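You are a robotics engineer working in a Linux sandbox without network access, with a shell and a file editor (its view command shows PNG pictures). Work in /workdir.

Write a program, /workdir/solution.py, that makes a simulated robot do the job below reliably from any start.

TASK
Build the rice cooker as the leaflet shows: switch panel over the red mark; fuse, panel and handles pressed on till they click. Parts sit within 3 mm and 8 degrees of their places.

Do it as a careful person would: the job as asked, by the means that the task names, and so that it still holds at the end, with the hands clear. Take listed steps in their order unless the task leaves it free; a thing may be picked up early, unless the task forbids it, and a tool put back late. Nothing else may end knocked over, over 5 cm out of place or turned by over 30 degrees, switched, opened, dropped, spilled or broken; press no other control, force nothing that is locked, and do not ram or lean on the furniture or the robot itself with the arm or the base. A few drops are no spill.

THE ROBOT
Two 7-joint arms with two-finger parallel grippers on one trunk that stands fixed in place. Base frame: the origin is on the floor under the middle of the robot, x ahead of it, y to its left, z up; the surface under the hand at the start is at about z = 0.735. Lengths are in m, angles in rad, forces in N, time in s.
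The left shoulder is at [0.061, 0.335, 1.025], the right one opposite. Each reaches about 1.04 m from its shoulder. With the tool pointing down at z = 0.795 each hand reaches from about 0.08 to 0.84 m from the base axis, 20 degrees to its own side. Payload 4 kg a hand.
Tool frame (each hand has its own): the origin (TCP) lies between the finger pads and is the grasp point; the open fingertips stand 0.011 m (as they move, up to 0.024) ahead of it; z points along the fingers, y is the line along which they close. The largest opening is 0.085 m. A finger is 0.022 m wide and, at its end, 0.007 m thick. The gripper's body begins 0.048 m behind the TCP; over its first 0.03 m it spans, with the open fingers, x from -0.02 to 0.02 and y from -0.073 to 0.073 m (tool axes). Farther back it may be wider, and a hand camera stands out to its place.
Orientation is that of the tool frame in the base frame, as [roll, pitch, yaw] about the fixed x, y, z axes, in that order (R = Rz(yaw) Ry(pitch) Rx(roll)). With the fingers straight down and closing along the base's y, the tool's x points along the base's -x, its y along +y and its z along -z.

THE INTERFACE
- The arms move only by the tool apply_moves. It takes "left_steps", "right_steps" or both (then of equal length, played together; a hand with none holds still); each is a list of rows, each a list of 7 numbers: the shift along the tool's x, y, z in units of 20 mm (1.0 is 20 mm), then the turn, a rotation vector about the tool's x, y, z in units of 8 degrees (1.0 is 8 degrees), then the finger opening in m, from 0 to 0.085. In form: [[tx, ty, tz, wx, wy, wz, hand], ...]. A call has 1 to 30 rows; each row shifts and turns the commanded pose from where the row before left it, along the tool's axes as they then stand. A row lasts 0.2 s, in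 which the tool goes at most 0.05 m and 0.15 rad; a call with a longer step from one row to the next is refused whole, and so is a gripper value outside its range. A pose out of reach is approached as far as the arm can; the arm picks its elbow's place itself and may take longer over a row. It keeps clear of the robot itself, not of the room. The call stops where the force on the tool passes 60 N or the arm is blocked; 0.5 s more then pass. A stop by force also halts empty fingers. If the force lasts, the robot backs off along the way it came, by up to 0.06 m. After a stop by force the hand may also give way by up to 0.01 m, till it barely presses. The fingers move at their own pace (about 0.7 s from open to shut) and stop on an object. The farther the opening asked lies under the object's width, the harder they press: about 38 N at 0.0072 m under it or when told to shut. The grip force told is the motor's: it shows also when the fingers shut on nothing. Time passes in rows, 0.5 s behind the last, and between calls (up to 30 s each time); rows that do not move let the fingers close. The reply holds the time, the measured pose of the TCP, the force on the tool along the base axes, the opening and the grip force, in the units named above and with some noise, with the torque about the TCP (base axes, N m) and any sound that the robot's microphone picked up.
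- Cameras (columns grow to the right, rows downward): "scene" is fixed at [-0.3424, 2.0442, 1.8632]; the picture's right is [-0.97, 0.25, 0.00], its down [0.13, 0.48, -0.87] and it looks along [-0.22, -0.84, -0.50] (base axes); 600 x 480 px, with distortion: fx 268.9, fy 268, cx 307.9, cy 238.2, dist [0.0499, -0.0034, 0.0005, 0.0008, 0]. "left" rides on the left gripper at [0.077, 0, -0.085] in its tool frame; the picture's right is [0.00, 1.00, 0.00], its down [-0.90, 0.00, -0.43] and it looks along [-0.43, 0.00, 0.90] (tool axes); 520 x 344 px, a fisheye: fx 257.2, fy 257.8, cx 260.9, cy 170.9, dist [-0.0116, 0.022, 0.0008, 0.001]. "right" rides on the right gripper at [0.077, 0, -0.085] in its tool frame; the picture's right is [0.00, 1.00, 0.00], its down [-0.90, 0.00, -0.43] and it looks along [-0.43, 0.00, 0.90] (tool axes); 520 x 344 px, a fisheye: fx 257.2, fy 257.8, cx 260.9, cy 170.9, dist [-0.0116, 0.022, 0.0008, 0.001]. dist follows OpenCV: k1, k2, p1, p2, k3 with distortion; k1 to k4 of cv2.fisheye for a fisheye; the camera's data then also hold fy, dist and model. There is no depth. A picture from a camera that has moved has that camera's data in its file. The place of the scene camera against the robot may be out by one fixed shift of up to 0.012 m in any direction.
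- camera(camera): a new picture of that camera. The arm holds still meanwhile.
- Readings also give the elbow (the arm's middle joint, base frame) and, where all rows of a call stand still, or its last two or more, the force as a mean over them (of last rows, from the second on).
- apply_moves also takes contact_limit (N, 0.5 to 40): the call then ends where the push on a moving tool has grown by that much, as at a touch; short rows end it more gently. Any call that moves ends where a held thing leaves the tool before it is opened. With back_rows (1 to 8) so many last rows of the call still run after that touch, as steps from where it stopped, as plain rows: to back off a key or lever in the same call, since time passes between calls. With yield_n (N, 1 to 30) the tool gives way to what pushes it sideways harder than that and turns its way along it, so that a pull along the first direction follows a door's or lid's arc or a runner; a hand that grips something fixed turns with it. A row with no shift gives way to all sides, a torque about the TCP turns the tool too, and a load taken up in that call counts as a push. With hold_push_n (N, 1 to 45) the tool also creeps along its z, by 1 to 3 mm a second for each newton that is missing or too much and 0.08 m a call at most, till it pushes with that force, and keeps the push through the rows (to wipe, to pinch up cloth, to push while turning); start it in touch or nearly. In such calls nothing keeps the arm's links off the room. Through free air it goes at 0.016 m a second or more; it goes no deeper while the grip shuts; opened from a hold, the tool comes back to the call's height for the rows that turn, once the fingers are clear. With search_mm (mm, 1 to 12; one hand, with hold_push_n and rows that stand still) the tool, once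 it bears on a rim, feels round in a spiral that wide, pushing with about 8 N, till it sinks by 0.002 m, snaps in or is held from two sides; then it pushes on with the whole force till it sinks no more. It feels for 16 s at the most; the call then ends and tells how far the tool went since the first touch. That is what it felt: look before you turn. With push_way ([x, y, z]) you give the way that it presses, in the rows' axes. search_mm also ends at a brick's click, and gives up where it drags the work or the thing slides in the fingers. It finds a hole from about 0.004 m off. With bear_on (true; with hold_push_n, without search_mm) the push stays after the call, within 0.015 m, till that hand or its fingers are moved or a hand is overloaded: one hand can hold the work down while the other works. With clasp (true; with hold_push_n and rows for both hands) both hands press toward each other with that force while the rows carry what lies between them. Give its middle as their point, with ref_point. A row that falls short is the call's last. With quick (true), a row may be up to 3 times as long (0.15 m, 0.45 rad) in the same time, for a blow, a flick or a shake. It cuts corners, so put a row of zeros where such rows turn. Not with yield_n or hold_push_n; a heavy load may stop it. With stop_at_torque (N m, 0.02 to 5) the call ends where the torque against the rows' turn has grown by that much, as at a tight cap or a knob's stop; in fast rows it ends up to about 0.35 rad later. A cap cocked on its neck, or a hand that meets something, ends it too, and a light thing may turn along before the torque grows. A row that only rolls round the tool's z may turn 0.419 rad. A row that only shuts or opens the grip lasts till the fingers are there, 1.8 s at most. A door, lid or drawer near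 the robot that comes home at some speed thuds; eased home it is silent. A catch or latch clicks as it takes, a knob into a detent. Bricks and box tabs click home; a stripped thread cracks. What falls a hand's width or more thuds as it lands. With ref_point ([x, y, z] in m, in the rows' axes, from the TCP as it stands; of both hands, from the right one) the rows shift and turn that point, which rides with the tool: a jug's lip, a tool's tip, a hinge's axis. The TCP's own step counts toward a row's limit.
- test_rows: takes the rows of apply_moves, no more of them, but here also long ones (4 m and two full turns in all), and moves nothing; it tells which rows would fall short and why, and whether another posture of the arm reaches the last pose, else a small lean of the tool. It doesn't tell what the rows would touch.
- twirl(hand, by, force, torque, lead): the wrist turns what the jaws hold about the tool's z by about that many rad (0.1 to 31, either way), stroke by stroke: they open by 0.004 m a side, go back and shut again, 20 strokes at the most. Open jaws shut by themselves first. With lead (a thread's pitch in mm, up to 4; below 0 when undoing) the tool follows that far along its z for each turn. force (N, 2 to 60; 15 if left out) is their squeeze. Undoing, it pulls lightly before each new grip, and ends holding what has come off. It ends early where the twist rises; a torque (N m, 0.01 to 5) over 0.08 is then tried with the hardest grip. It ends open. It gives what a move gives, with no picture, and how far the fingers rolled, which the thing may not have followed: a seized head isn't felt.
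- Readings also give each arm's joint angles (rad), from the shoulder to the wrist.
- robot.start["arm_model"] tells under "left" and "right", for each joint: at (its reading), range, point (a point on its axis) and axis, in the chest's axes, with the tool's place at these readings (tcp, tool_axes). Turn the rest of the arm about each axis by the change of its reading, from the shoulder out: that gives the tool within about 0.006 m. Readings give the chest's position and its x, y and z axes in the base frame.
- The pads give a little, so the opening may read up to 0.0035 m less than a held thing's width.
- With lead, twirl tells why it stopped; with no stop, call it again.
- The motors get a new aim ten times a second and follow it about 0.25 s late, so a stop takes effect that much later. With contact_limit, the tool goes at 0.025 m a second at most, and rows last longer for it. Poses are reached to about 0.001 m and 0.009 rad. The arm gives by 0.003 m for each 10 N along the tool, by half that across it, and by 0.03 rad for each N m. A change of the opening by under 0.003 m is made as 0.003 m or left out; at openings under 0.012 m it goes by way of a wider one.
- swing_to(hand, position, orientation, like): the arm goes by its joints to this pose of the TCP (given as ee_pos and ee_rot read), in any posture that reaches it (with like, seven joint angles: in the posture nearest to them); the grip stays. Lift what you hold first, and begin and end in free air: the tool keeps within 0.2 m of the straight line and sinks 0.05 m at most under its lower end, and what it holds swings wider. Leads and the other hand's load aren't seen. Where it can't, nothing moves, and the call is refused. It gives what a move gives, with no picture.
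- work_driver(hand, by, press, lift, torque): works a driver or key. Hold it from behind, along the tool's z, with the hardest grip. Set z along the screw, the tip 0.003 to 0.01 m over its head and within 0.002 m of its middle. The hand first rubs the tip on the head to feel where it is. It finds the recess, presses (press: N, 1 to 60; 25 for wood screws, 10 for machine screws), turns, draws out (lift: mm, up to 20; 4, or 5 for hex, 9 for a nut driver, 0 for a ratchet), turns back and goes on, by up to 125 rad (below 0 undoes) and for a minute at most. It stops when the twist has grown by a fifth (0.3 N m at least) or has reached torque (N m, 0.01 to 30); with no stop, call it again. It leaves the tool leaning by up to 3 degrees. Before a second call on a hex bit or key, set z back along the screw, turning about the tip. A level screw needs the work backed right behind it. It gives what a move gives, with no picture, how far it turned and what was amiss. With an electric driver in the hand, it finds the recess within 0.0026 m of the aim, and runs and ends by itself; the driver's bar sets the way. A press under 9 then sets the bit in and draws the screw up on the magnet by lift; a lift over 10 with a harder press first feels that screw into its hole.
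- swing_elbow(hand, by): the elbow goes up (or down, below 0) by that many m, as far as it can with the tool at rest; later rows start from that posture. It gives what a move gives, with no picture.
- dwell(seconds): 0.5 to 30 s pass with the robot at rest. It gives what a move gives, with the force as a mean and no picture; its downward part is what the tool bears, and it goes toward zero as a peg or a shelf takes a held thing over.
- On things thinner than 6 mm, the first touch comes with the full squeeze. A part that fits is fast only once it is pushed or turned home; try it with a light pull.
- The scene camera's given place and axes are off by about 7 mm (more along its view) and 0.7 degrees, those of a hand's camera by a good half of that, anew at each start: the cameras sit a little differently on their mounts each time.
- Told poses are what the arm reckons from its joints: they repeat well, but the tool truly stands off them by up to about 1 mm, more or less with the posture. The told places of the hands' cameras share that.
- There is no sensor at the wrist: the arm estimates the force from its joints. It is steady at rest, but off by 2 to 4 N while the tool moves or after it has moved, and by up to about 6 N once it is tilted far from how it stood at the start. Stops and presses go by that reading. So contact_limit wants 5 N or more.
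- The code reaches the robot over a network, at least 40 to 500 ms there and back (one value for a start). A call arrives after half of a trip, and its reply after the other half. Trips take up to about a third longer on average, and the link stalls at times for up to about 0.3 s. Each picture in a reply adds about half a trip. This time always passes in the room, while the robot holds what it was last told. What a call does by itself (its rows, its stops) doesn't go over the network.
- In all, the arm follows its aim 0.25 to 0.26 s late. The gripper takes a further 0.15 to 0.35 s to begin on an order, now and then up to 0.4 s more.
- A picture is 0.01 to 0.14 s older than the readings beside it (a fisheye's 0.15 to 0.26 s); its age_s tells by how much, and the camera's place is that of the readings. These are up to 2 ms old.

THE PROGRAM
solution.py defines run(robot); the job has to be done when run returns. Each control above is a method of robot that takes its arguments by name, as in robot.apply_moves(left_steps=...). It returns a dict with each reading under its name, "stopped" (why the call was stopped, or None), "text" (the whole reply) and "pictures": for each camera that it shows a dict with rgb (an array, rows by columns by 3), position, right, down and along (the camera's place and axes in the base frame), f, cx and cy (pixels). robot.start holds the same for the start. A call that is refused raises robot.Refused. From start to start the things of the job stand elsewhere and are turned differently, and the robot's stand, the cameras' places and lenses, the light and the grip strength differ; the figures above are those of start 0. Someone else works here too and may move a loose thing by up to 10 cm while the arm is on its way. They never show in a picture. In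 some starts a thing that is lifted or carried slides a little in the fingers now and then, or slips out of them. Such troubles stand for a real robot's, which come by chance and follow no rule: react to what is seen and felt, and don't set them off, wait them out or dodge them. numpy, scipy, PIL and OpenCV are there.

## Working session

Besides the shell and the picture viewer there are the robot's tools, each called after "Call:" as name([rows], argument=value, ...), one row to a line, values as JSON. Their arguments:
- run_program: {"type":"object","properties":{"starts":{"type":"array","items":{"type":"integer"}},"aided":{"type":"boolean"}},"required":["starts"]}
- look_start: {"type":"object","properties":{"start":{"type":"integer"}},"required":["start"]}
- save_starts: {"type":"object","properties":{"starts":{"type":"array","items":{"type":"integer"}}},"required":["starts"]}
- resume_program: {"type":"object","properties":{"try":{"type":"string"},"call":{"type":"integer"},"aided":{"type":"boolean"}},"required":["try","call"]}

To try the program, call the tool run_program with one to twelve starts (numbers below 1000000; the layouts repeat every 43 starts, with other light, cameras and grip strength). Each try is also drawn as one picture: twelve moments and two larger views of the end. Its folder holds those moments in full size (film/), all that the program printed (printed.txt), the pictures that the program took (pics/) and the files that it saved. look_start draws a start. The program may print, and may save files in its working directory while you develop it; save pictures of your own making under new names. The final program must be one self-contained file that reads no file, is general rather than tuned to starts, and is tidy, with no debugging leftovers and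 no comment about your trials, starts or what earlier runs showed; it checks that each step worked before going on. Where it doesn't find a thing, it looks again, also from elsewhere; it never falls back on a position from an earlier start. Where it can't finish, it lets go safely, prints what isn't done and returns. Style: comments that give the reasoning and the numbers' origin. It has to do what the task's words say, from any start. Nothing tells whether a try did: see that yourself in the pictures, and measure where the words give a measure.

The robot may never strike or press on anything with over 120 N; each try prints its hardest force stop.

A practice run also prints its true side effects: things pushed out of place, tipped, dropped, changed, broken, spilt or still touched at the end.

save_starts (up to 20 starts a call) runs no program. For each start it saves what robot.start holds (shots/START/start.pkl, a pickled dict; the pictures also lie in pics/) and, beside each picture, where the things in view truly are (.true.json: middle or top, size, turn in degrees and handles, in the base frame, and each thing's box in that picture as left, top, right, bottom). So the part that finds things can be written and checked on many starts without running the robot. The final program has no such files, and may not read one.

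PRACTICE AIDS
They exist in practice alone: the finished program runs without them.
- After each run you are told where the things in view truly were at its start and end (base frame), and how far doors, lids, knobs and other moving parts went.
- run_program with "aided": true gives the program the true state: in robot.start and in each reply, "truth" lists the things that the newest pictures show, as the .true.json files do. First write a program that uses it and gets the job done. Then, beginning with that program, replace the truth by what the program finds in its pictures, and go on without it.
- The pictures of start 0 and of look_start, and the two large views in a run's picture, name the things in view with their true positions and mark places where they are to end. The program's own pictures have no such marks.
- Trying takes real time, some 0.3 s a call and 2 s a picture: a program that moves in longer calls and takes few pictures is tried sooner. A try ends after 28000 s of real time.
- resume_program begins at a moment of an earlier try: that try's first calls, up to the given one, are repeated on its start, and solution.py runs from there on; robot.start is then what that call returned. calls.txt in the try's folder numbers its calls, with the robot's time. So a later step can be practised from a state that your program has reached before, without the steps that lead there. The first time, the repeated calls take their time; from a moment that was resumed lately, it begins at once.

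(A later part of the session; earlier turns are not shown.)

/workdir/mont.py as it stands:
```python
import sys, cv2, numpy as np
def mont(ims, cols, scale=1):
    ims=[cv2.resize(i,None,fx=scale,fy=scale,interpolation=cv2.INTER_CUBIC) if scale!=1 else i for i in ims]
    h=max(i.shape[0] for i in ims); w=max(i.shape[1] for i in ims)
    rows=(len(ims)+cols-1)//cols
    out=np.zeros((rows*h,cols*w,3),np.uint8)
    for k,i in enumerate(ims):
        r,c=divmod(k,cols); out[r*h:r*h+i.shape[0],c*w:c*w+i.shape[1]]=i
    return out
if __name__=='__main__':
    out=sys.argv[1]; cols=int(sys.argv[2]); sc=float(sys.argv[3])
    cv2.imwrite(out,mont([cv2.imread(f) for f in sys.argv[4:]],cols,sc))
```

View /workdir/v/s1.png

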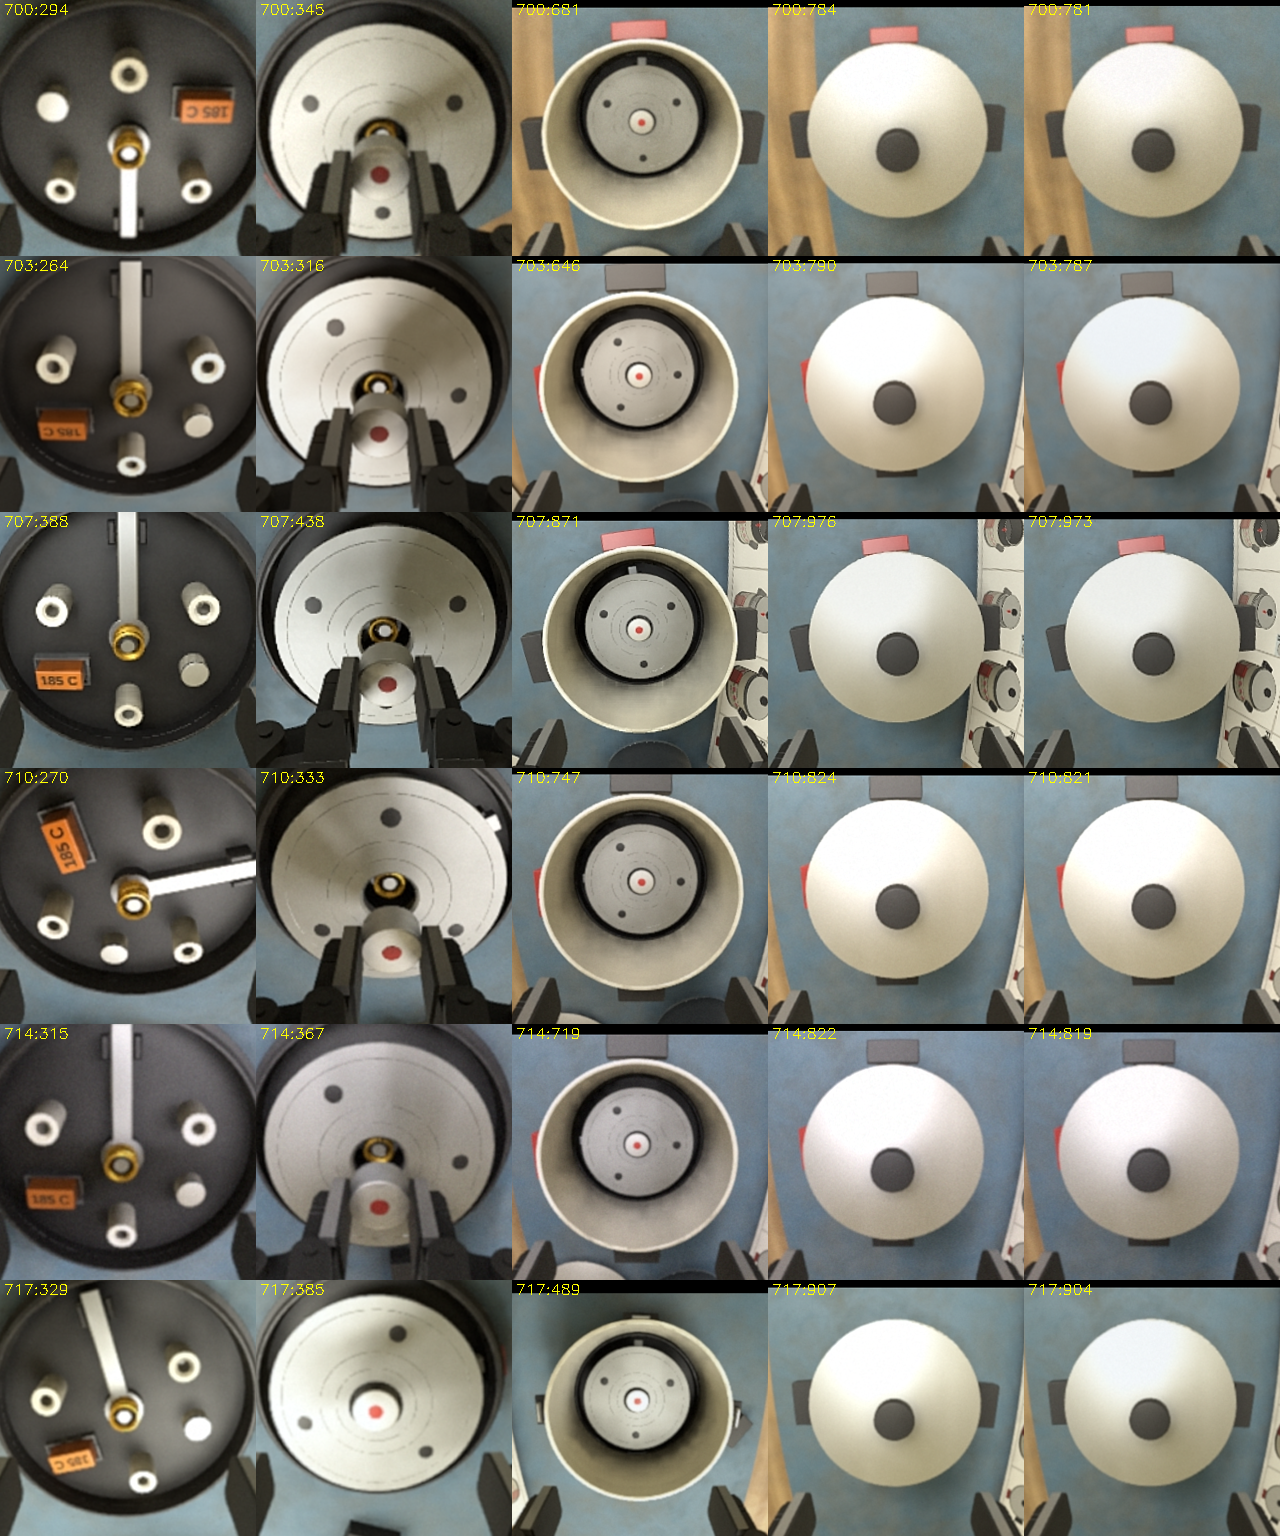

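View /workdir/v/s2.png

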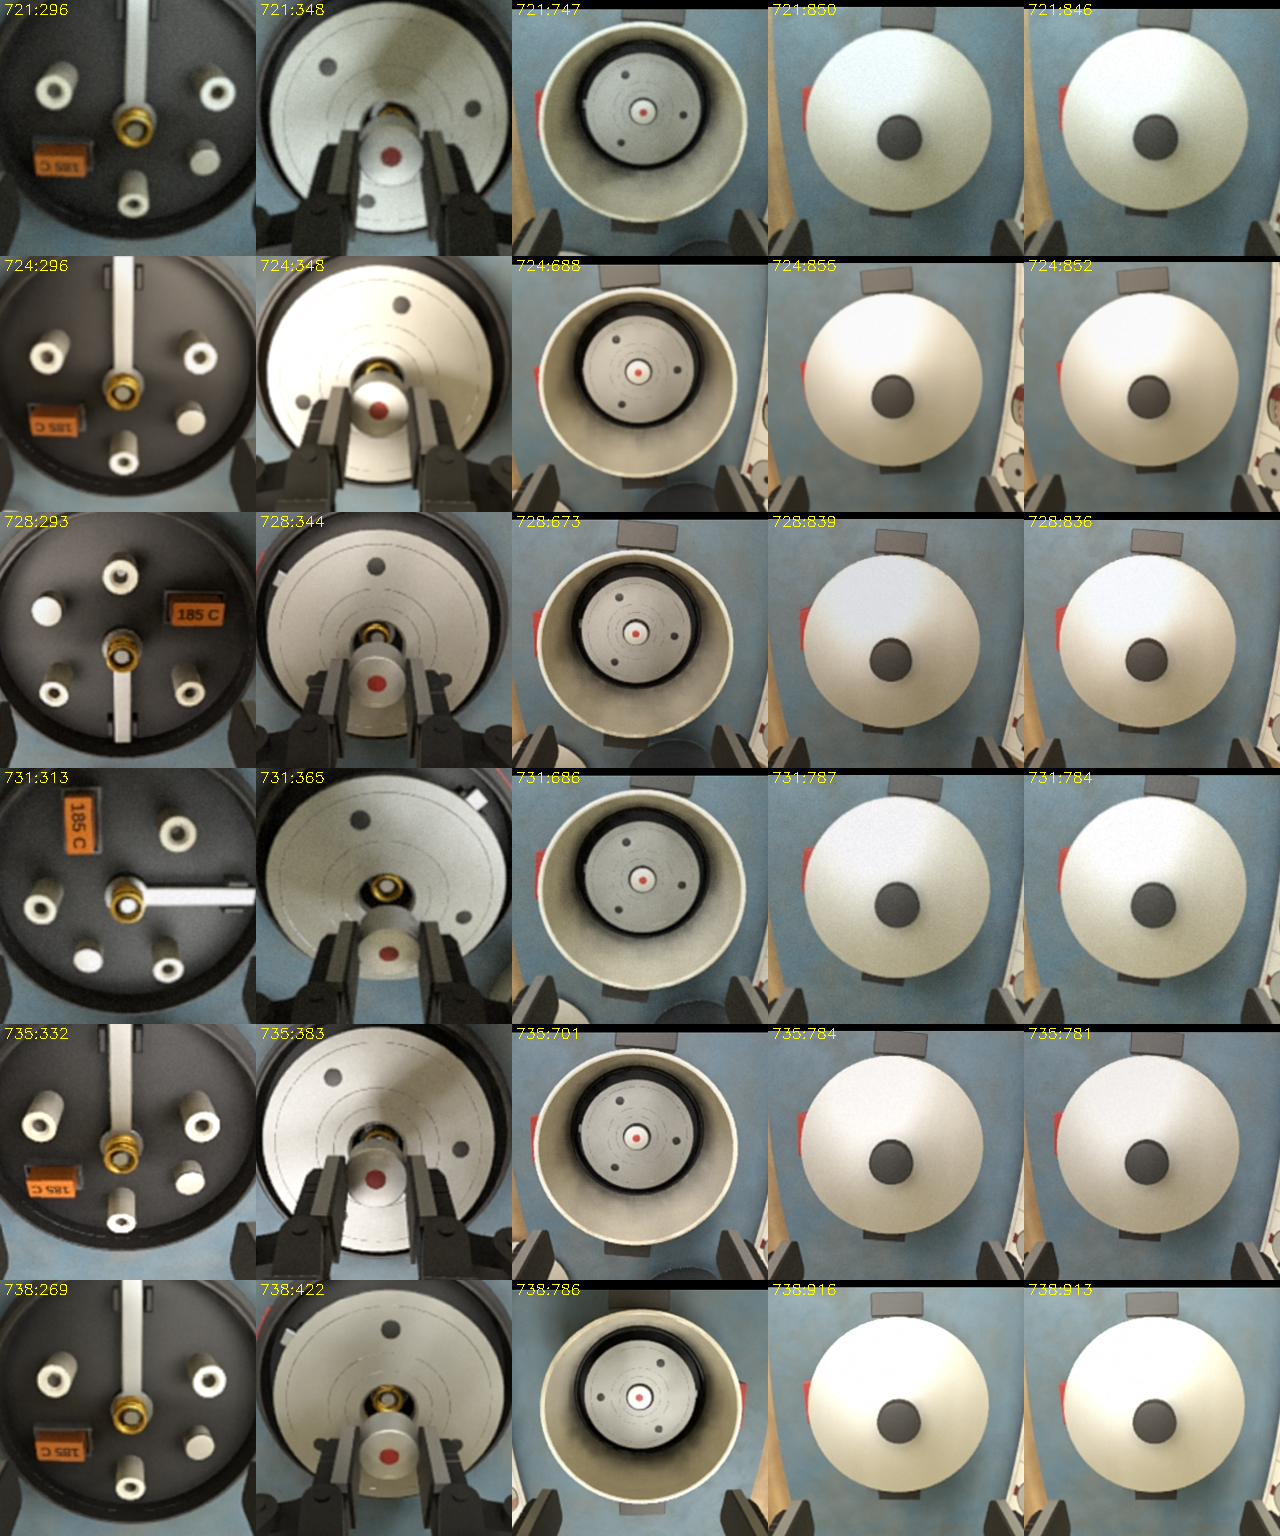

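Call:
run_program(starts=[741,744,747,751,754,758,761,765,768,775,777,779])

```text
start 741: the program ran to its end; ended at 1611 s after 813 calls; force stops 0; side effects: none; picture: runs/074_start741/film.png
truly, at the start (base frame, m): rice cooker base middle [0.612, -0.104, 0.748], turned -93.0 degrees; ceramic post middle [0.499, -0.056, 0.746], turned -108.0 degrees; ceramic post middle [0.413, 0.121, 0.746], turned -72.0 degrees; switch arm middle [0.379, -0.111, 0.739], turned 108.0 degrees; sensor spring middle [0.583, -0.222, 0.741], turned 7.0 degrees; heating plate middle [0.53, 0.161, 0.745], turned -90.0 degrees; pot sensor middle [0.7, -0.234, 0.743], turned -168.0 degrees; rice cooker shell middle [0.701, 0.13, 0.785], turned -90.0 degrees; inner pot middle [0.682, -0.389, 0.78], turned -89.0 degrees; rice cooker lid middle [0.373, -0.345, 0.756], turned 82.0 degrees; thermal fuse middle [0.761, -0.274, 0.741], turned 11.0 degrees; switch panel middle [0.481, -0.171, 0.743], turned -98.0 degrees; side handle middle [0.538, 0.034, 0.744], turned -8.0 degrees; side handle middle [0.507, -0.249, 0.744], turned 106.0 degrees; steel thumb nut middle [0.535, 0.313, 0.741], turned -90.0 degrees; steel thumb nut middle [0.48, 0.313, 0.741], turned -90.0 degrees
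truly, at the end (base frame, m): rice cooker base middle [0.612, -0.103, 0.748], turned -93.0 degrees; rice cooker shell middle [0.604, -0.103, 0.801], turned -92.0 degrees; inner pot middle [0.613, -0.104, 0.818], turned -92.0 degrees; rice cooker lid middle [0.613, -0.104, 0.877], turned 84.0 degrees; switch panel middle [0.522, -0.1, 0.787], turned -92.0 degrees; motor end bell middle [0.525, 0.393, 0.754], turned 0.0 degrees; motor stator middle [0.525, 0.478, 0.753], turned 0.0 degrees; steel thumb nut middle [0.48, 0.313, 0.741], turned -90.0 degrees; steel thumb nut middle [0.535, 0.313, 0.741], turned -90.0 degrees; front fan guard middle [0.7, 0.371, 0.754], turned 0.0 degrees; motor rotor middle [0.755, 0.508, 0.8], turned -90.0 degrees; guard cap middle [0.755, 0.581, 0.742], turned -90.0 degrees
the ceramic post is not where it was; looking again
The rice cooker is built.

start 744: the program ran to its end; ended at 1406 s after 739 calls; force stops 0; side effects: none; picture: runs/074_start744/film.png
truly, at the start (base frame, m): rice cooker base middle [0.652, -0.105, 0.748], turned -90.0 degrees; ceramic post middle [0.384, 0.031, 0.746], turned 150.0 degrees; ceramic post middle [0.538, -0.181, 0.746], turned -27.0 degrees; ceramic post middle [0.606, 0.006, 0.746], turned 176.0 degrees; switch arm middle [0.617, -0.332, 0.739], turned 41.0 degrees; sensor spring middle [0.766, -0.157, 0.741], turned 143.0 degrees; heating plate middle [0.568, 0.157, 0.745], turned -81.0 degrees; pot sensor middle [0.694, -0.234, 0.743], turned -88.0 degrees; rice cooker shell middle [0.742, 0.125, 0.785], turned -90.0 degrees; inner pot middle [0.762, -0.357, 0.78], turned -88.0 degrees; rice cooker lid middle [0.438, -0.371, 0.756], turned -155.0 degrees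; thermal fuse middle [0.788, -0.01, 0.741], turned 48.0 degrees; switch panel middle [0.802, -0.058, 0.743], turned 152.0 degrees; side handle middle [0.536, -0.015, 0.744], turned 169.0 degrees; side handle middle [0.444, 0.01, 0.744], turned -60.0 degrees; steel thumb nut middle [0.53, 0.313, 0.741], turned -90.0 degrees
truly, at the end (base frame, m): rice cooker base middle [0.652, -0.105, 0.748], turned -90.0 degrees; heating plate middle [0.653, -0.105, 0.764], turned -90.0 degrees; rice cooker shell middle [0.644, -0.105, 0.801], turned -90.0 degrees; inner pot middle [0.654, -0.105, 0.818], turned -90.0 degrees; rice cooker lid middle [0.654, -0.106, 0.877], turned -155.0 degrees; switch panel middle [0.562, -0.105, 0.787], turned -90.0 degrees; side handle middle [0.653, -0.2, 0.83], turned 89.0 degrees; motor end bell middle [0.575, 0.393, 0.754], turned 0.0 degrees; motor stator middle [0.575, 0.478, 0.753], turned 0.0 degrees; steel thumb nut middle [0.53, 0.313, 0.741], turned -90.0 degrees; steel thumb nut middle [0.585, 0.313, 0.741], turned -90.0 degrees; front fan guard middle [0.75, 0.371, 0.754], turned 0.0 degrees; motor rotor middle [0.805, 0.508, 0.8], turned -90.0 degrees; guard cap middle [0.805, 0.581, 0.742], turned -90.0 degrees
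The rice cooker is built.

start 747: the program ran to its end; ended at 1262 s after 720 calls; force stops 0; side effects: none; picture: runs/074_start747/film.png
truly, at the start (base frame, m): rice cooker base middle [0.626, -0.111, 0.748], turned -110.0 degrees; ceramic post middle [0.465, 0.028, 0.746], turned -145.0 degrees; ceramic post middle [0.355, -0.145, 0.746], turned 2.0 degrees; ceramic post middle [0.438, -0.008, 0.746], turned 123.0 degrees; switch arm middle [0.49, -0.207, 0.739], turned -4.0 degrees; sensor spring middle [0.524, -0.275, 0.741], turned -144.0 degrees; heating plate middle [0.433, 0.155, 0.745], turned 140.0 degrees; rice cooker shell middle [0.688, 0.123, 0.785], turned -93.0 degrees; inner pot middle [0.715, -0.36, 0.78], turned -90.0 degrees; rice cooker lid middle [0.534, -0.388, 0.756], turned 96.0 degrees; thermal fuse middle [0.748, -0.252, 0.741], turned 4.0 degrees; switch panel middle [0.417, -0.303, 0.743], turned 165.0 degrees; side handle middle [0.415, -0.163, 0.744], turned -160.0 degrees; side handle middle [0.384, -0.223, 0.744], turned 112.0 degrees; steel thumb nut middle [0.48, 0.313, 0.741], turned -90.0 degrees; steel thumb nut middle [0.535, 0.313, 0.741], turned -90.0 degrees
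truly, at the end (base frame, m): rice cooker base middle [0.627, -0.11, 0.748], turned -110.0 degrees; switch arm middle [0.6, -0.1, 0.747], turned -110.0 degrees; heating plate middle [0.628, -0.11, 0.764], turned 130.0 degrees; pot sensor middle [0.628, -0.11, 0.771], turned 19.0 degrees; rice cooker shell middle [0.619, -0.107, 0.801], turned -110.0 degrees; inner pot middle [0.628, -0.111, 0.818], turned -95.0 degrees; rice cooker lid middle [0.628, -0.111, 0.877], turned 92.0 degrees; switch panel middle [0.541, -0.079, 0.787], turned -109.0 degrees; side handle middle [0.595, -0.199, 0.83], turned -110.0 degrees; side handle middle [0.66, -0.022, 0.83], turned 70.0 degrees; motor end bell middle [0.525, 0.393, 0.754], turned 0.0 degrees; motor stator middle [0.525, 0.478, 0.753], turned 0.0 degrees; front fan guard middle [0.7, 0.371, 0.754], turned 0.0 degrees; motor rotor middle [0.755, 0.508, 0.8], turned -90.0 degrees; guard cap middle [0.755, 0.581, 0.742], turned -90.0 degrees
the ceramic post is not where it was; looking again
The rice cooker is built.

start 751: the program ran to its end; ended at 1451 s after 859 calls; force stops 0; side effects: none; picture: runs/074_start751/film.png
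truly, at the start (base frame, m): rice cooker base middle [0.643, -0.086, 0.748], turned 82.0 degrees; ceramic post middle [0.524, -0.109, 0.746], turned -85.0 degrees; ceramic post middle [0.769, 0.007, 0.746], turned -171.0 degrees; ceramic post middle [0.633, -0.253, 0.746], turned -45.0 degrees; switch arm middle [0.494, -0.211, 0.739], turned 162.0 degrees; sensor spring middle [0.454, -0.049, 0.741], turned -53.0 degrees; heating plate middle [0.406, 0.179, 0.745], turned 52.0 degrees; pot sensor middle [0.355, -0.172, 0.743], turned 84.0 degrees; rice cooker shell middle [0.667, 0.163, 0.785], turned -88.0 degrees; inner pot middle [0.707, -0.374, 0.78], turned 90.0 degrees; rice cooker lid middle [0.504, -0.371, 0.756], turned -83.0 degrees; thermal fuse middle [0.774, -0.048, 0.741], turned -70.0 degrees; switch panel middle [0.558, -0.228, 0.743], turned 2.0 degrees; side handle middle [0.37, 0.026, 0.744], turned -81.0 degrees; side handle middle [0.467, -0.137, 0.744], turned 72.0 degrees; steel thumb nut middle [0.535, 0.313, 0.741], turned -90.0 degrees
truly, at the end (base frame, m): rice cooker base middle [0.643, -0.086, 0.748], turned 42.0 degrees; heating plate middle [0.643, -0.086, 0.764], turned 42.0 degrees; pot sensor middle [0.643, -0.085, 0.771], turned 77.0 degrees; rice cooker shell middle [0.649, -0.092, 0.801], turned 43.0 degrees; inner pot middle [0.643, -0.086, 0.818], turned 96.0 degrees; rice cooker lid middle [0.642, -0.086, 0.877], turned -84.0 degrees; switch panel middle [0.705, -0.152, 0.787], turned 43.0 degrees; side handle middle [0.574, -0.15, 0.83], turned -137.0 degrees; side handle middle [0.711, -0.02, 0.83], turned -137.0 degrees; motor end bell middle [0.525, 0.393, 0.754], turned 0.0 degrees; motor stator middle [0.525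, 0.478, 0.753], turned 0.0 degrees; steel thumb nut middle [0.48, 0.313, 0.741], turned -90.0 degrees; steel thumb nut middle [0.535, 0.313, 0.741], turned -90.0 degrees; front fan guard middle [0.7, 0.371, 0.754], turned 0.0 degrees; motor rotor middle [0.755, 0.508, 0.8], turned -90.0 degrees; guard cap middle [0.755, 0.581, 0.742], turned -90.0 degrees
the shell is not where it was; looking again
the inner pot has slipped out of the fingers; looking again
The rice cooker is built.

start 754: the program ran to its end; ended at 1472 s after 836 calls; force stops 0; side effects: none; picture: runs/074_start754/film.png
truly, at the start (base frame, m): rice cooker base middle [0.624, -0.093, 0.748], turned -97.0 degrees; ceramic post middle [0.353, -0.13, 0.746], turned 110.0 degrees; ceramic post middle [0.479, -0.009, 0.746], turned -45.0 degrees; ceramic post middle [0.507, -0.229, 0.746], turned -159.0 degrees; switch arm middle [0.436, -0.089, 0.739], turned 39.0 degrees; sensor spring middle [0.746, -0.074, 0.741], turned -125.0 degrees; heating plate middle [0.473, 0.097, 0.745], turned -8.0 degrees; pot sensor middle [0.647, -0.237, 0.743], turned -59.0 degrees; rice cooker shell middle [0.691, 0.132, 0.785], turned -85.0 degrees; inner pot middle [0.709, -0.377, 0.78], turned -92.0 degrees; rice cooker lid middle [0.504, -0.358, 0.756], turned -87.0 degrees; thermal fuse middle [0.599, -0.244, 0.741], turned -7.0 degrees; switch panel middle [0.721, -0.24, 0.743], turned 9.0 degrees; side handle middle [0.36, -0.178, 0.744], turned -57.0 degrees; side handle middle [0.419, -0.234, 0.744], turned 93.0 degrees; steel thumb nut middle [0.535, 0.313, 0.741], turned -90.0 degrees
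truly, at the end (base frame, m): rice cooker base middle [0.624, -0.093, 0.748], turned -97.0 degrees; rice cooker shell middle [0.616, -0.093, 0.801], turned -96.0 degrees; inner pot middle [0.625, -0.094, 0.818], turned -99.0 degrees; rice cooker lid middle [0.625, -0.095, 0.877], turned -92.0 degrees; switch panel middle [0.534, -0.085, 0.787], turned -96.0 degrees; motor end bell middle [0.525, 0.393, 0.754], turned 0.0 degrees; motor stator middle [0.525, 0.478, 0.753], turned 0.0 degrees; front fan guard middle [0.7, 0.371, 0.754], turned 0.0 degrees; motor rotor middle [0.755, 0.508, 0.8], turned -90.0 degrees; guard cap middle [0.755, 0.581, 0.742], turned -90.0 degrees
the lid is not where it was; looking again
The rice cooker is built.

start 758: the program ran to its end; ended at 1486 s after 887 calls; force stops 0; side effects: none; picture: runs/074_start758/film.png
truly, at the start (base frame, m): rice cooker base middle [0.632, -0.083, 0.748], turned 178.0 degrees; ceramic post middle [0.352, 0.07, 0.746], turned 29.0 degrees; ceramic post middle [0.496, 0.002, 0.746], turned 131.0 degrees; ceramic post middle [0.495, -0.15, 0.746], turned -149.0 degrees; switch arm middle [0.363, -0.137, 0.739], turned 166.0 degrees; sensor spring middle [0.716, -0.222, 0.741], turned -17.0 degrees; heating plate middle [0.438, 0.217, 0.745], turned -4.0 degrees; pot sensor middle [0.52, -0.298, 0.743], turned -19.0 degrees; rice cooker shell middle [0.678, 0.161, 0.785], turned -85.0 degrees; inner pot middle [0.706, -0.337, 0.78], turned -96.0 degrees; rice cooker lid middle [0.355, -0.352, 0.756], turned -15.0 degrees; thermal fuse middle [0.419, -0.21, 0.741], turned 32.0 degrees; switch panel middle [0.546, -0.232, 0.743], turned 2.0 degrees; side handle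 middle [0.458, -0.095, 0.744], turned 15.0 degrees; side handle middle [0.55, -0.357, 0.744], turned -129.0 degrees; steel thumb nut middle [0.535, 0.313, 0.741], turned -90.0 degrees
truly, at the end (base frame, m): rice cooker base middle [0.633, -0.083, 0.748], turned 178.0 degrees; heating plate middle [0.633, -0.084, 0.764], turned -61.0 degrees; pot sensor middle [0.633, -0.085, 0.771], turned -28.0 degrees; rice cooker shell middle [0.632, -0.075, 0.801], turned 178.0 degrees; inner pot middle [0.632, -0.084, 0.818], turned 116.0 degrees; rice cooker lid middle [0.631, -0.084, 0.877], turned -47.0 degrees; switch panel middle [0.636, 0.007, 0.787], turned 178.0 degrees; side handle middle [0.537, -0.081, 0.83], turned -3.0 degrees; side handle middle [0.726, -0.088, 0.83], turned 178.0 degrees; motor end bell middle [0.525, 0.393, 0.754], turned 0.0 degrees; motor stator middle [0.525, 0.478, 0.753], turned 0.0 degrees; steel thumb nut middle [0.48, 0.313, 0.741], turned -90.0 degrees; front fan guard middle [0.7, 0.371, 0.754], turned 0.0 degrees; motor rotor middle [0.755, 0.508, 0.8], turned -90.0 degrees; guard cap middle [0.755, 0.581, 0.742], turned -90.0 degrees
the fingers did not close on the ceramic post; looking again
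the inner pot has slipped out of the fingers; looking again
The rice cooker is built.

start 761: the program ran to its end; ended at 1380 s after 820 calls; force stops 0; side effects: none; picture: runs/074_start761/film.png
truly, at the start (base frame, m): rice cooker base middle [0.628, -0.088, 0.748], turned -88.0 degrees; ceramic post middle [0.477, 0.026, 0.746], turned 109.0 degrees; ceramic post middle [0.405, -0.096, 0.746], turned 71.0 degrees; ceramic post middle [0.758, -0.198, 0.746], turned 149.0 degrees; switch arm middle [0.413, -0.184, 0.739], turned -172.0 degrees; sensor spring middle [0.596, -0.225, 0.741], turned -3.0 degrees; heating plate middle [0.368, 0.079, 0.745], turned -67.0 degrees; pot sensor middle [0.544, 0.066, 0.743], turned 35.0 degrees; rice cooker shell middle [0.679, 0.158, 0.785], turned -94.0 degrees; inner pot middle [0.692, -0.384, 0.78], turned -88.0 degrees; rice cooker lid middle [0.469, -0.375, 0.756], turned 137.0 degrees; thermal fuse middle [0.764, -0.106, 0.741], turned -173.0 degrees; switch panel middle [0.494, -0.183, 0.743], turned -155.0 degrees; side handle middle [0.5, -0.109, 0.744], turned -78.0 degrees; side handle middle [0.698, -0.219, 0.744], turned 72.0 degrees; steel thumb nut middle [0.535, 0.313, 0.741], turned -90.0 degrees
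truly, at the end (base frame, m): rice cooker base middle [0.628, -0.088, 0.748], turned -88.0 degrees; heating plate middle [0.629, -0.088, 0.764], turned -88.0 degrees; pot sensor middle [0.629, -0.088, 0.771], turned 43.0 degrees; rice cooker shell middle [0.619, -0.088, 0.801], turned -87.0 degrees; inner pot middle [0.629, -0.088, 0.818], turned -84.0 degrees; rice cooker lid middle [0.629, -0.087, 0.877], turned 140.0 degrees; switch panel middle [0.537, -0.092, 0.787], turned -87.0 degrees; side handle middle [0.624, 0.007, 0.83], turned -87.0 degrees; side handle middle [0.633, -0.182, 0.83], turned 93.0 degrees; motor end bell middle [0.525, 0.393, 0.754], turned 0.0 degrees; motor stator middle [0.525, 0.478, 0.753], turned 0.0 degrees; steel thumb nut middle [0.48, 0.313, 0.741], turned -90.0 degrees; steel thumb nut middle [0.535, 0.313, 0.741], turned -90.0 degrees; front fan guard middle [0.7, 0.371, 0.754], turned 0.0 degrees; motor rotor middle [0.755, 0.508, 0.8], turned -90.0 degrees; guard cap middle [0.755, 0.581, 0.742], turned -90.0 degrees
the pot sensor is not where it was; looking again
the inner pot has slipped out of the fingers; looking again
The rice cooker is built.

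start 765: the program ran to its end; ended at 1323 s after 713 calls; force stops 0; side effects: none; picture: runs/074_start765/film.png
truly, at the start (base frame, m): rice cooker base middle [0.614, -0.118, 0.748], turned -95.0 degrees; ceramic post middle [0.462, 0.09, 0.746], turned 117.0 degrees; ceramic post middle [0.65, -0.247, 0.746], turned 55.0 degrees; ceramic post middle [0.509, 0.053, 0.746], turned -149.0 degrees; switch arm middle [0.467, -0.203, 0.739], turned 79.0 degrees; sensor spring middle [0.737, -0.196, 0.741], turned 5.0 degrees; heating plate middle [0.364, 0.096, 0.745], turned -100.0 degrees; pot sensor middle [0.746, -0.119, 0.743], turned 67.0 degrees; rice cooker shell middle [0.688, 0.146, 0.785], turned -88.0 degrees; inner pot middle [0.696, -0.365, 0.78], turned -78.0 degrees; rice cooker lid middle [0.482, -0.351, 0.756], turned -61.0 degrees; thermal fuse middle [0.774, -0.015, 0.743], turned -85.0 degrees; switch panel middle [0.468, -0.073, 0.743], turned -3.0 degrees; side handle middle [0.461, -0.144, 0.744], turned -52.0 degrees; side handle middle [0.391, -0.064, 0.744], turned -112.0 degrees; steel thumb nut middle [0.48, 0.313, 0.741], turned -90.0 degrees
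truly, at the end (base frame, m): rice cooker base middle [0.615, -0.118, 0.748], turned -95.0 degrees; rice cooker shell middle [0.607, -0.118, 0.801], turned -97.0 degrees; inner pot middle [0.617, -0.119, 0.818], turned -88.0 degrees; rice cooker lid middle [0.616, -0.119, 0.877], turned -68.0 degrees; switch panel middle [0.525, -0.107, 0.787], turned -97.0 degrees; side handle middle [0.604, -0.212, 0.83], turned -97.0 degrees; side handle middle [0.628, -0.025, 0.83], turned -96.0 degrees; motor end bell middle [0.525, 0.393, 0.754], turned 0.0 degrees; motor stator middle [0.525, 0.478, 0.753], turned 0.0 degrees; front fan guard middle [0.7, 0.371, 0.754], turned 0.0 degrees; motor rotor middle [0.755, 0.508, 0.8], turned -90.0 degrees; guard cap middle [0.755, 0.581, 0.742], turned -90.0 degrees
the fingers did not close on the side handle; looking again
the switch panel has slipped out of the fingers; looking again
The rice cooker is built.

start 768: the program ran to its end; ended at 1189 s after 645 calls; force stops 0; side effects: none; picture: runs/074_start768/film.png
truly, at the start (base frame, m): rice cooker base middle [0.652, -0.183, 0.748], turned -97.0 degrees; ceramic post middle [0.438, -0.197, 0.746], turned -126.0 degrees; ceramic post middle [0.626, -0.372, 0.746], turned -38.0 degrees; ceramic post middle [0.592, 0.02, 0.746], turned -151.0 degrees; switch arm middle [0.454, -0.315, 0.739], turned -111.0 degrees; sensor spring middle [0.634, -0.331, 0.741], turned -51.0 degrees; heating plate middle [0.467, 0.029, 0.745], turned -66.0 degrees; pot sensor middle [0.683, -0.316, 0.743], turned -37.0 degrees; rice cooker shell middle [0.734, 0.048, 0.785], turned -90.0 degrees; inner pot middle [0.765, -0.46, 0.78], turned -90.0 degrees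; rice cooker lid middle [0.564, -0.486, 0.756], turned 4.0 degrees; thermal fuse middle [0.766, -0.351, 0.741], turned -129.0 degrees; switch panel middle [0.489, -0.1, 0.743], turned 154.0 degrees; side handle middle [0.499, -0.167, 0.744], turned 98.0 degrees; side handle middle [0.56, -0.321, 0.744], turned -98.0 degrees; steel thumb nut middle [0.53, 0.213, 0.741], turned -90.0 degrees
truly, at the end (base frame, m): rice cooker base middle [0.653, -0.184, 0.748], turned -97.0 degrees; rice cooker shell middle [0.644, -0.184, 0.801], turned -95.0 degrees; inner pot middle [0.653, -0.185, 0.818], turned -96.0 degrees; rice cooker lid middle [0.653, -0.185, 0.877], turned -2.0 degrees; switch panel middle [0.563, -0.176, 0.787], turned -96.0 degrees; side handle middle [0.662, -0.091, 0.83], turned 85.0 degrees; side handle middle [0.645, -0.279, 0.83], turned -96.0 degrees; motor end bell middle [0.575, 0.293, 0.754], turned 0.0 degrees; motor stator middle [0.575, 0.378, 0.753], turned 0.0 degrees; steel thumb nut middle [0.585, 0.213, 0.741], turned -90.0 degrees; front fan guard middle [0.75, 0.271, 0.754], turned 0.0 degrees; motor rotor middle [0.805, 0.408, 0.8], turned -90.0 degrees; guard cap middle [0.805, 0.481, 0.742], turned -90.0 degrees
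The rice cooker is built.

start 775: the program ran to its end; ended at 1223 s after 691 calls; force stops 0; side effects: none; picture: runs/074_start775/film.png
truly, at the start (base frame, m): rice cooker base middle [0.595, -0.164, 0.748], turned 1.0 degrees; ceramic post middle [0.392, -0.033, 0.746], turned 78.0 degrees; ceramic post middle [0.69, -0.047, 0.746], turned 53.0 degrees; ceramic post middle [0.366, -0.095, 0.746], turned 35.0 degrees; switch arm middle [0.547, 0.071, 0.739], turned -54.0 degrees; sensor spring middle [0.592, -0.04, 0.741], turned 89.0 degrees; heating plate middle [0.407, 0.203, 0.745], turned -178.0 degrees; pot sensor middle [0.446, -0.092, 0.743], turned 178.0 degrees; rice cooker shell middle [0.701, 0.13, 0.785], turned -90.0 degrees; inner pot middle [0.707, -0.378, 0.78], turned -94.0 degrees; rice cooker lid middle [0.524, -0.355, 0.756], turned -94.0 degrees; thermal fuse middle [0.743, -0.124, 0.741], turned -143.0 degrees; switch panel middle [0.738, -0.236, 0.743], turned -87.0 degrees; side handle middle [0.464, -0.222, 0.744], turned 87.0 degrees; side handle middle [0.506, 0.007, 0.744], turned 104.0 degrees; steel thumb nut middle [0.535, 0.313, 0.741], turned -90.0 degrees
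truly, at the end (base frame, m): rice cooker base middle [0.596, -0.163, 0.748], turned 1.0 degrees; rice cooker shell middle [0.596, -0.171, 0.801], turned 2.0 degrees; inner pot middle [0.596, -0.162, 0.818], turned -91.0 degrees; rice cooker lid middle [0.596, -0.162, 0.877], turned -92.0 degrees; switch panel middle [0.598, -0.253, 0.787], turned 2.0 degrees; side handle middle [0.69, -0.159, 0.83], turned 1.0 degrees; side handle middle [0.501, -0.164, 0.83], turned -178.0 degrees; motor end bell middle [0.525, 0.393, 0.754], turned 0.0 degrees; motor stator middle [0.525, 0.478, 0.753], turned 0.0 degrees; front fan guard middle [0.7, 0.371, 0.754], turned 0.0 degrees; motor rotor middle [0.755, 0.508, 0.8], turned -90.0 degrees; guard cap middle [0.755, 0.581, 0.742], turned -90.0 degrees
the shell is not where it was; looking again
The rice cooker is built.

start 777: the program ran to its end; ended at 1650 s after 780 calls; force stops 0; side effects: none; picture: runs/074_start777/film.png
truly, at the start (base frame, m): rice cooker base middle [0.605, -0.081, 0.748], turned -96.0 degrees; ceramic post middle [0.447, -0.1, 0.746], turned 25.0 degrees; ceramic post middle [0.332, -0.259, 0.746], turned 54.0 degrees; ceramic post middle [0.48, -0.181, 0.746], turned 170.0 degrees; switch arm middle [0.358, -0.116, 0.739], turned -62.0 degrees; sensor spring middle [0.683, -0.25, 0.741], turned 24.0 degrees; heating plate middle [0.341, 0.12, 0.745], turned 111.0 degrees; pot sensor middle [0.433, -0.219, 0.743], turned 137.0 degrees; rice cooker shell middle [0.685, 0.155, 0.785], turned -82.0 degrees; inner pot middle [0.711, -0.359, 0.78], turned -89.0 degrees; rice cooker lid middle [0.528, -0.36, 0.756], turned -90.0 degrees; thermal fuse middle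 [0.732, -0.108, 0.741], turned -44.0 degrees; switch panel middle [0.658, -0.202, 0.763], turned 2.0 degrees; side handle middle [0.547, -0.218, 0.744], turned -99.0 degrees; steel thumb nut middle [0.48, 0.313, 0.741], turned -90.0 degrees; steel thumb nut middle [0.535, 0.313, 0.741], turned -90.0 degrees
truly, at the end (base frame, m): rice cooker base middle [0.606, -0.081, 0.748], turned -96.0 degrees; heating plate middle [0.606, -0.081, 0.764], turned 143.0 degrees; rice cooker shell middle [0.597, -0.079, 0.801], turned -96.0 degrees; inner pot middle [0.606, -0.081, 0.818], turned -95.0 degrees; rice cooker lid middle [0.607, -0.081, 0.877], turned -95.0 degrees; switch panel middle [0.515, -0.07, 0.787], turned -96.0 degrees; motor end bell middle [0.525, 0.393, 0.754], turned 0.0 degrees; motor stator middle [0.525, 0.478, 0.753], turned 0.0 degrees; steel thumb nut middle [0.535, 0.313, 0.741], turned -90.0 degrees; front fan guard middle [0.7, 0.371, 0.754], turned 0.0 degrees; motor rotor middle [0.755, 0.508, 0.8], turned -90.0 degrees; guard cap middle [0.755, 0.581, 0.742], turned -90.0 degrees
the ceramic post is not where it was; looking again
the heating plate has slipped out of the fingers; looking again
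The rice cooker is built.

start 779: the program ran to its end; ended at 1510 s after 856 calls; force stops 0; side effects: none; picture: runs/074_start779/film.png
truly, at the start (base frame, m): rice cooker base middle [0.605, -0.099, 0.748], turned -90.0 degrees; ceramic post middle [0.44, -0.114, 0.746], turned 84.0 degrees; ceramic post middle [0.575, -0.228, 0.746], turned 152.0 degrees; ceramic post middle [0.45, 0.055, 0.746], turned 47.0 degrees; switch arm middle [0.364, -0.139, 0.739], turned 24.0 degrees; sensor spring middle [0.724, -0.015, 0.741], turned -44.0 degrees; heating plate middle [0.445, 0.185, 0.745], turned -67.0 degrees; rice cooker shell middle [0.693, 0.14, 0.785], turned -92.0 degrees; inner pot middle [0.708, -0.368, 0.78], turned -91.0 degrees; rice cooker lid middle [0.354, -0.35, 0.756], turned 92.0 degrees; thermal fuse middle [0.536, 0.035, 0.741], turned 4.0 degrees; switch panel middle [0.72, -0.236, 0.743], turned 137.0 degrees; side handle middle [0.435, -0.018, 0.744], turned 13.0 degrees; side handle middle [0.508, -0.222, 0.744], turned -63.0 degrees; steel thumb nut middle [0.48, 0.313, 0.741], turned -90.0 degrees; steel thumb nut middle [0.535, 0.313, 0.741], turned -90.0 degrees
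truly, at the end (base frame, m): rice cooker base middle [0.605, -0.099, 0.748], turned -90.0 degrees; heating plate middle [0.606, -0.099, 0.764], turned -90.0 degrees; pot sensor middle [0.606, -0.098, 0.771], turned -51.0 degrees; rice cooker shell middle [0.597, -0.099, 0.801], turned -90.0 degrees; inner pot middle [0.607, -0.098, 0.818], turned -89.0 degrees; rice cooker lid middle [0.606, -0.099, 0.877], turned 92.0 degrees; switch panel middle [0.515, -0.099, 0.787], turned -90.0 degrees; side handle middle [0.606, -0.004, 0.83], turned 90.0 degrees; side handle middle [0.606, -0.193, 0.83], turned -91.0 degrees; motor end bell middle [0.525, 0.393, 0.754], turned 0.0 degrees; motor stator middle [0.525, 0.478, 0.753], turned 0.0 degrees; steel thumb nut middle [0.48, 0.313, 0.741], turned -90.0 degrees; steel thumb nut middle [0.535, 0.313, 0.741], turned -90.0 degrees; front fan guard middle [0.7, 0.371, 0.754], turned 0.0 degrees; motor rotor middle [0.755, 0.508, 0.8], turned -90.0 degrees; guard cap middle [0.755, 0.581, 0.742], turned -90.0 degrees
the ceramic post is not where it was; looking again
the inner pot has slipped out of the fingers; looking again
The rice cooker is built.
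```

```bash
cd /workdir; python sheet.py 74; python - <<'E'
import cv2
im=cv2.imread('v/sheet.png'); h=im.shape[0]//12
cv2.imwrite('v/s1.png',im[:6*h]); cv2.imwrite('v/s2.png',im[6*h:])
E
md5sum solution.py final_072.py runs/074_start779/solution.py; grep -n "open(\|truth\|#dev\|pickle" solution.py | head; for d in runs/07[234]_start*; do echo "$(basename $d): $(grep -v 'is built' $d/printed.txt | sed 's/; looking again//' | tr '\n' '|')"; done
```

```text
b42616c44710b722dce3edb9781e65fd  solution.py
b42616c44710b722dce3edb9781e65fd  final_072.py
b42616c44710b722dce3edb9781e65fd  runs/074_start779/solution.py
821:            # Red at the camera's limit is in truth brighter: overexposed orange shows as yellow.
072_start175: 
072_start282: the switch panel is not in the fingers as it was taken|
072_start613: 
072_start686: the fingers did not close on the ceramic post|the fingers did not close on the ceramic post|
073_start700: 
073_start703: 
073_start707: the ceramic post is not where it was|the thermal fuse has slipped out of the fingers|the thermal fuse has slipped out of the fingers|the switch panel has slipped out of the fingers|
073_start710: 
073_start714: 
073_start717: the shell is not where it was|the switch panel has slipped out of the fingers|
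073_start721: the switch panel is not where it was|
073_start724: 
073_start728: the lid has slipped out of the fingers|
073_start731: 
073_start735: the fingers did not close on the ceramic post|
073_start738: the heating plate has slipped out of the fingers|the right hand has no clear way|
074_start741: the ceramic post is not where it was|
074_start744: 
074_start747: the ceramic post is not where it was|
074_start751: the shell is not where it was|the inner pot has slipped out of the fingers|
074_start754: the lid is not where it was|
074_start758: the fingers did not close on the ceramic post|the inner pot has slipped out of the fingers|
074_start761: the pot sensor is not where it was|the inner pot has slipped out of the fingers|
074_start765: the fingers did not close on the side handle|the switch panel has slipped out of the fingers|
074_start768: 
074_start775: the shell is not where it was|
074_start777: the ceramic post is not where it was|the heating plate has slipped out of the fingers|
074_start779: the ceramic post is not where it was|the inner pot has slipped out of the fingers|
```

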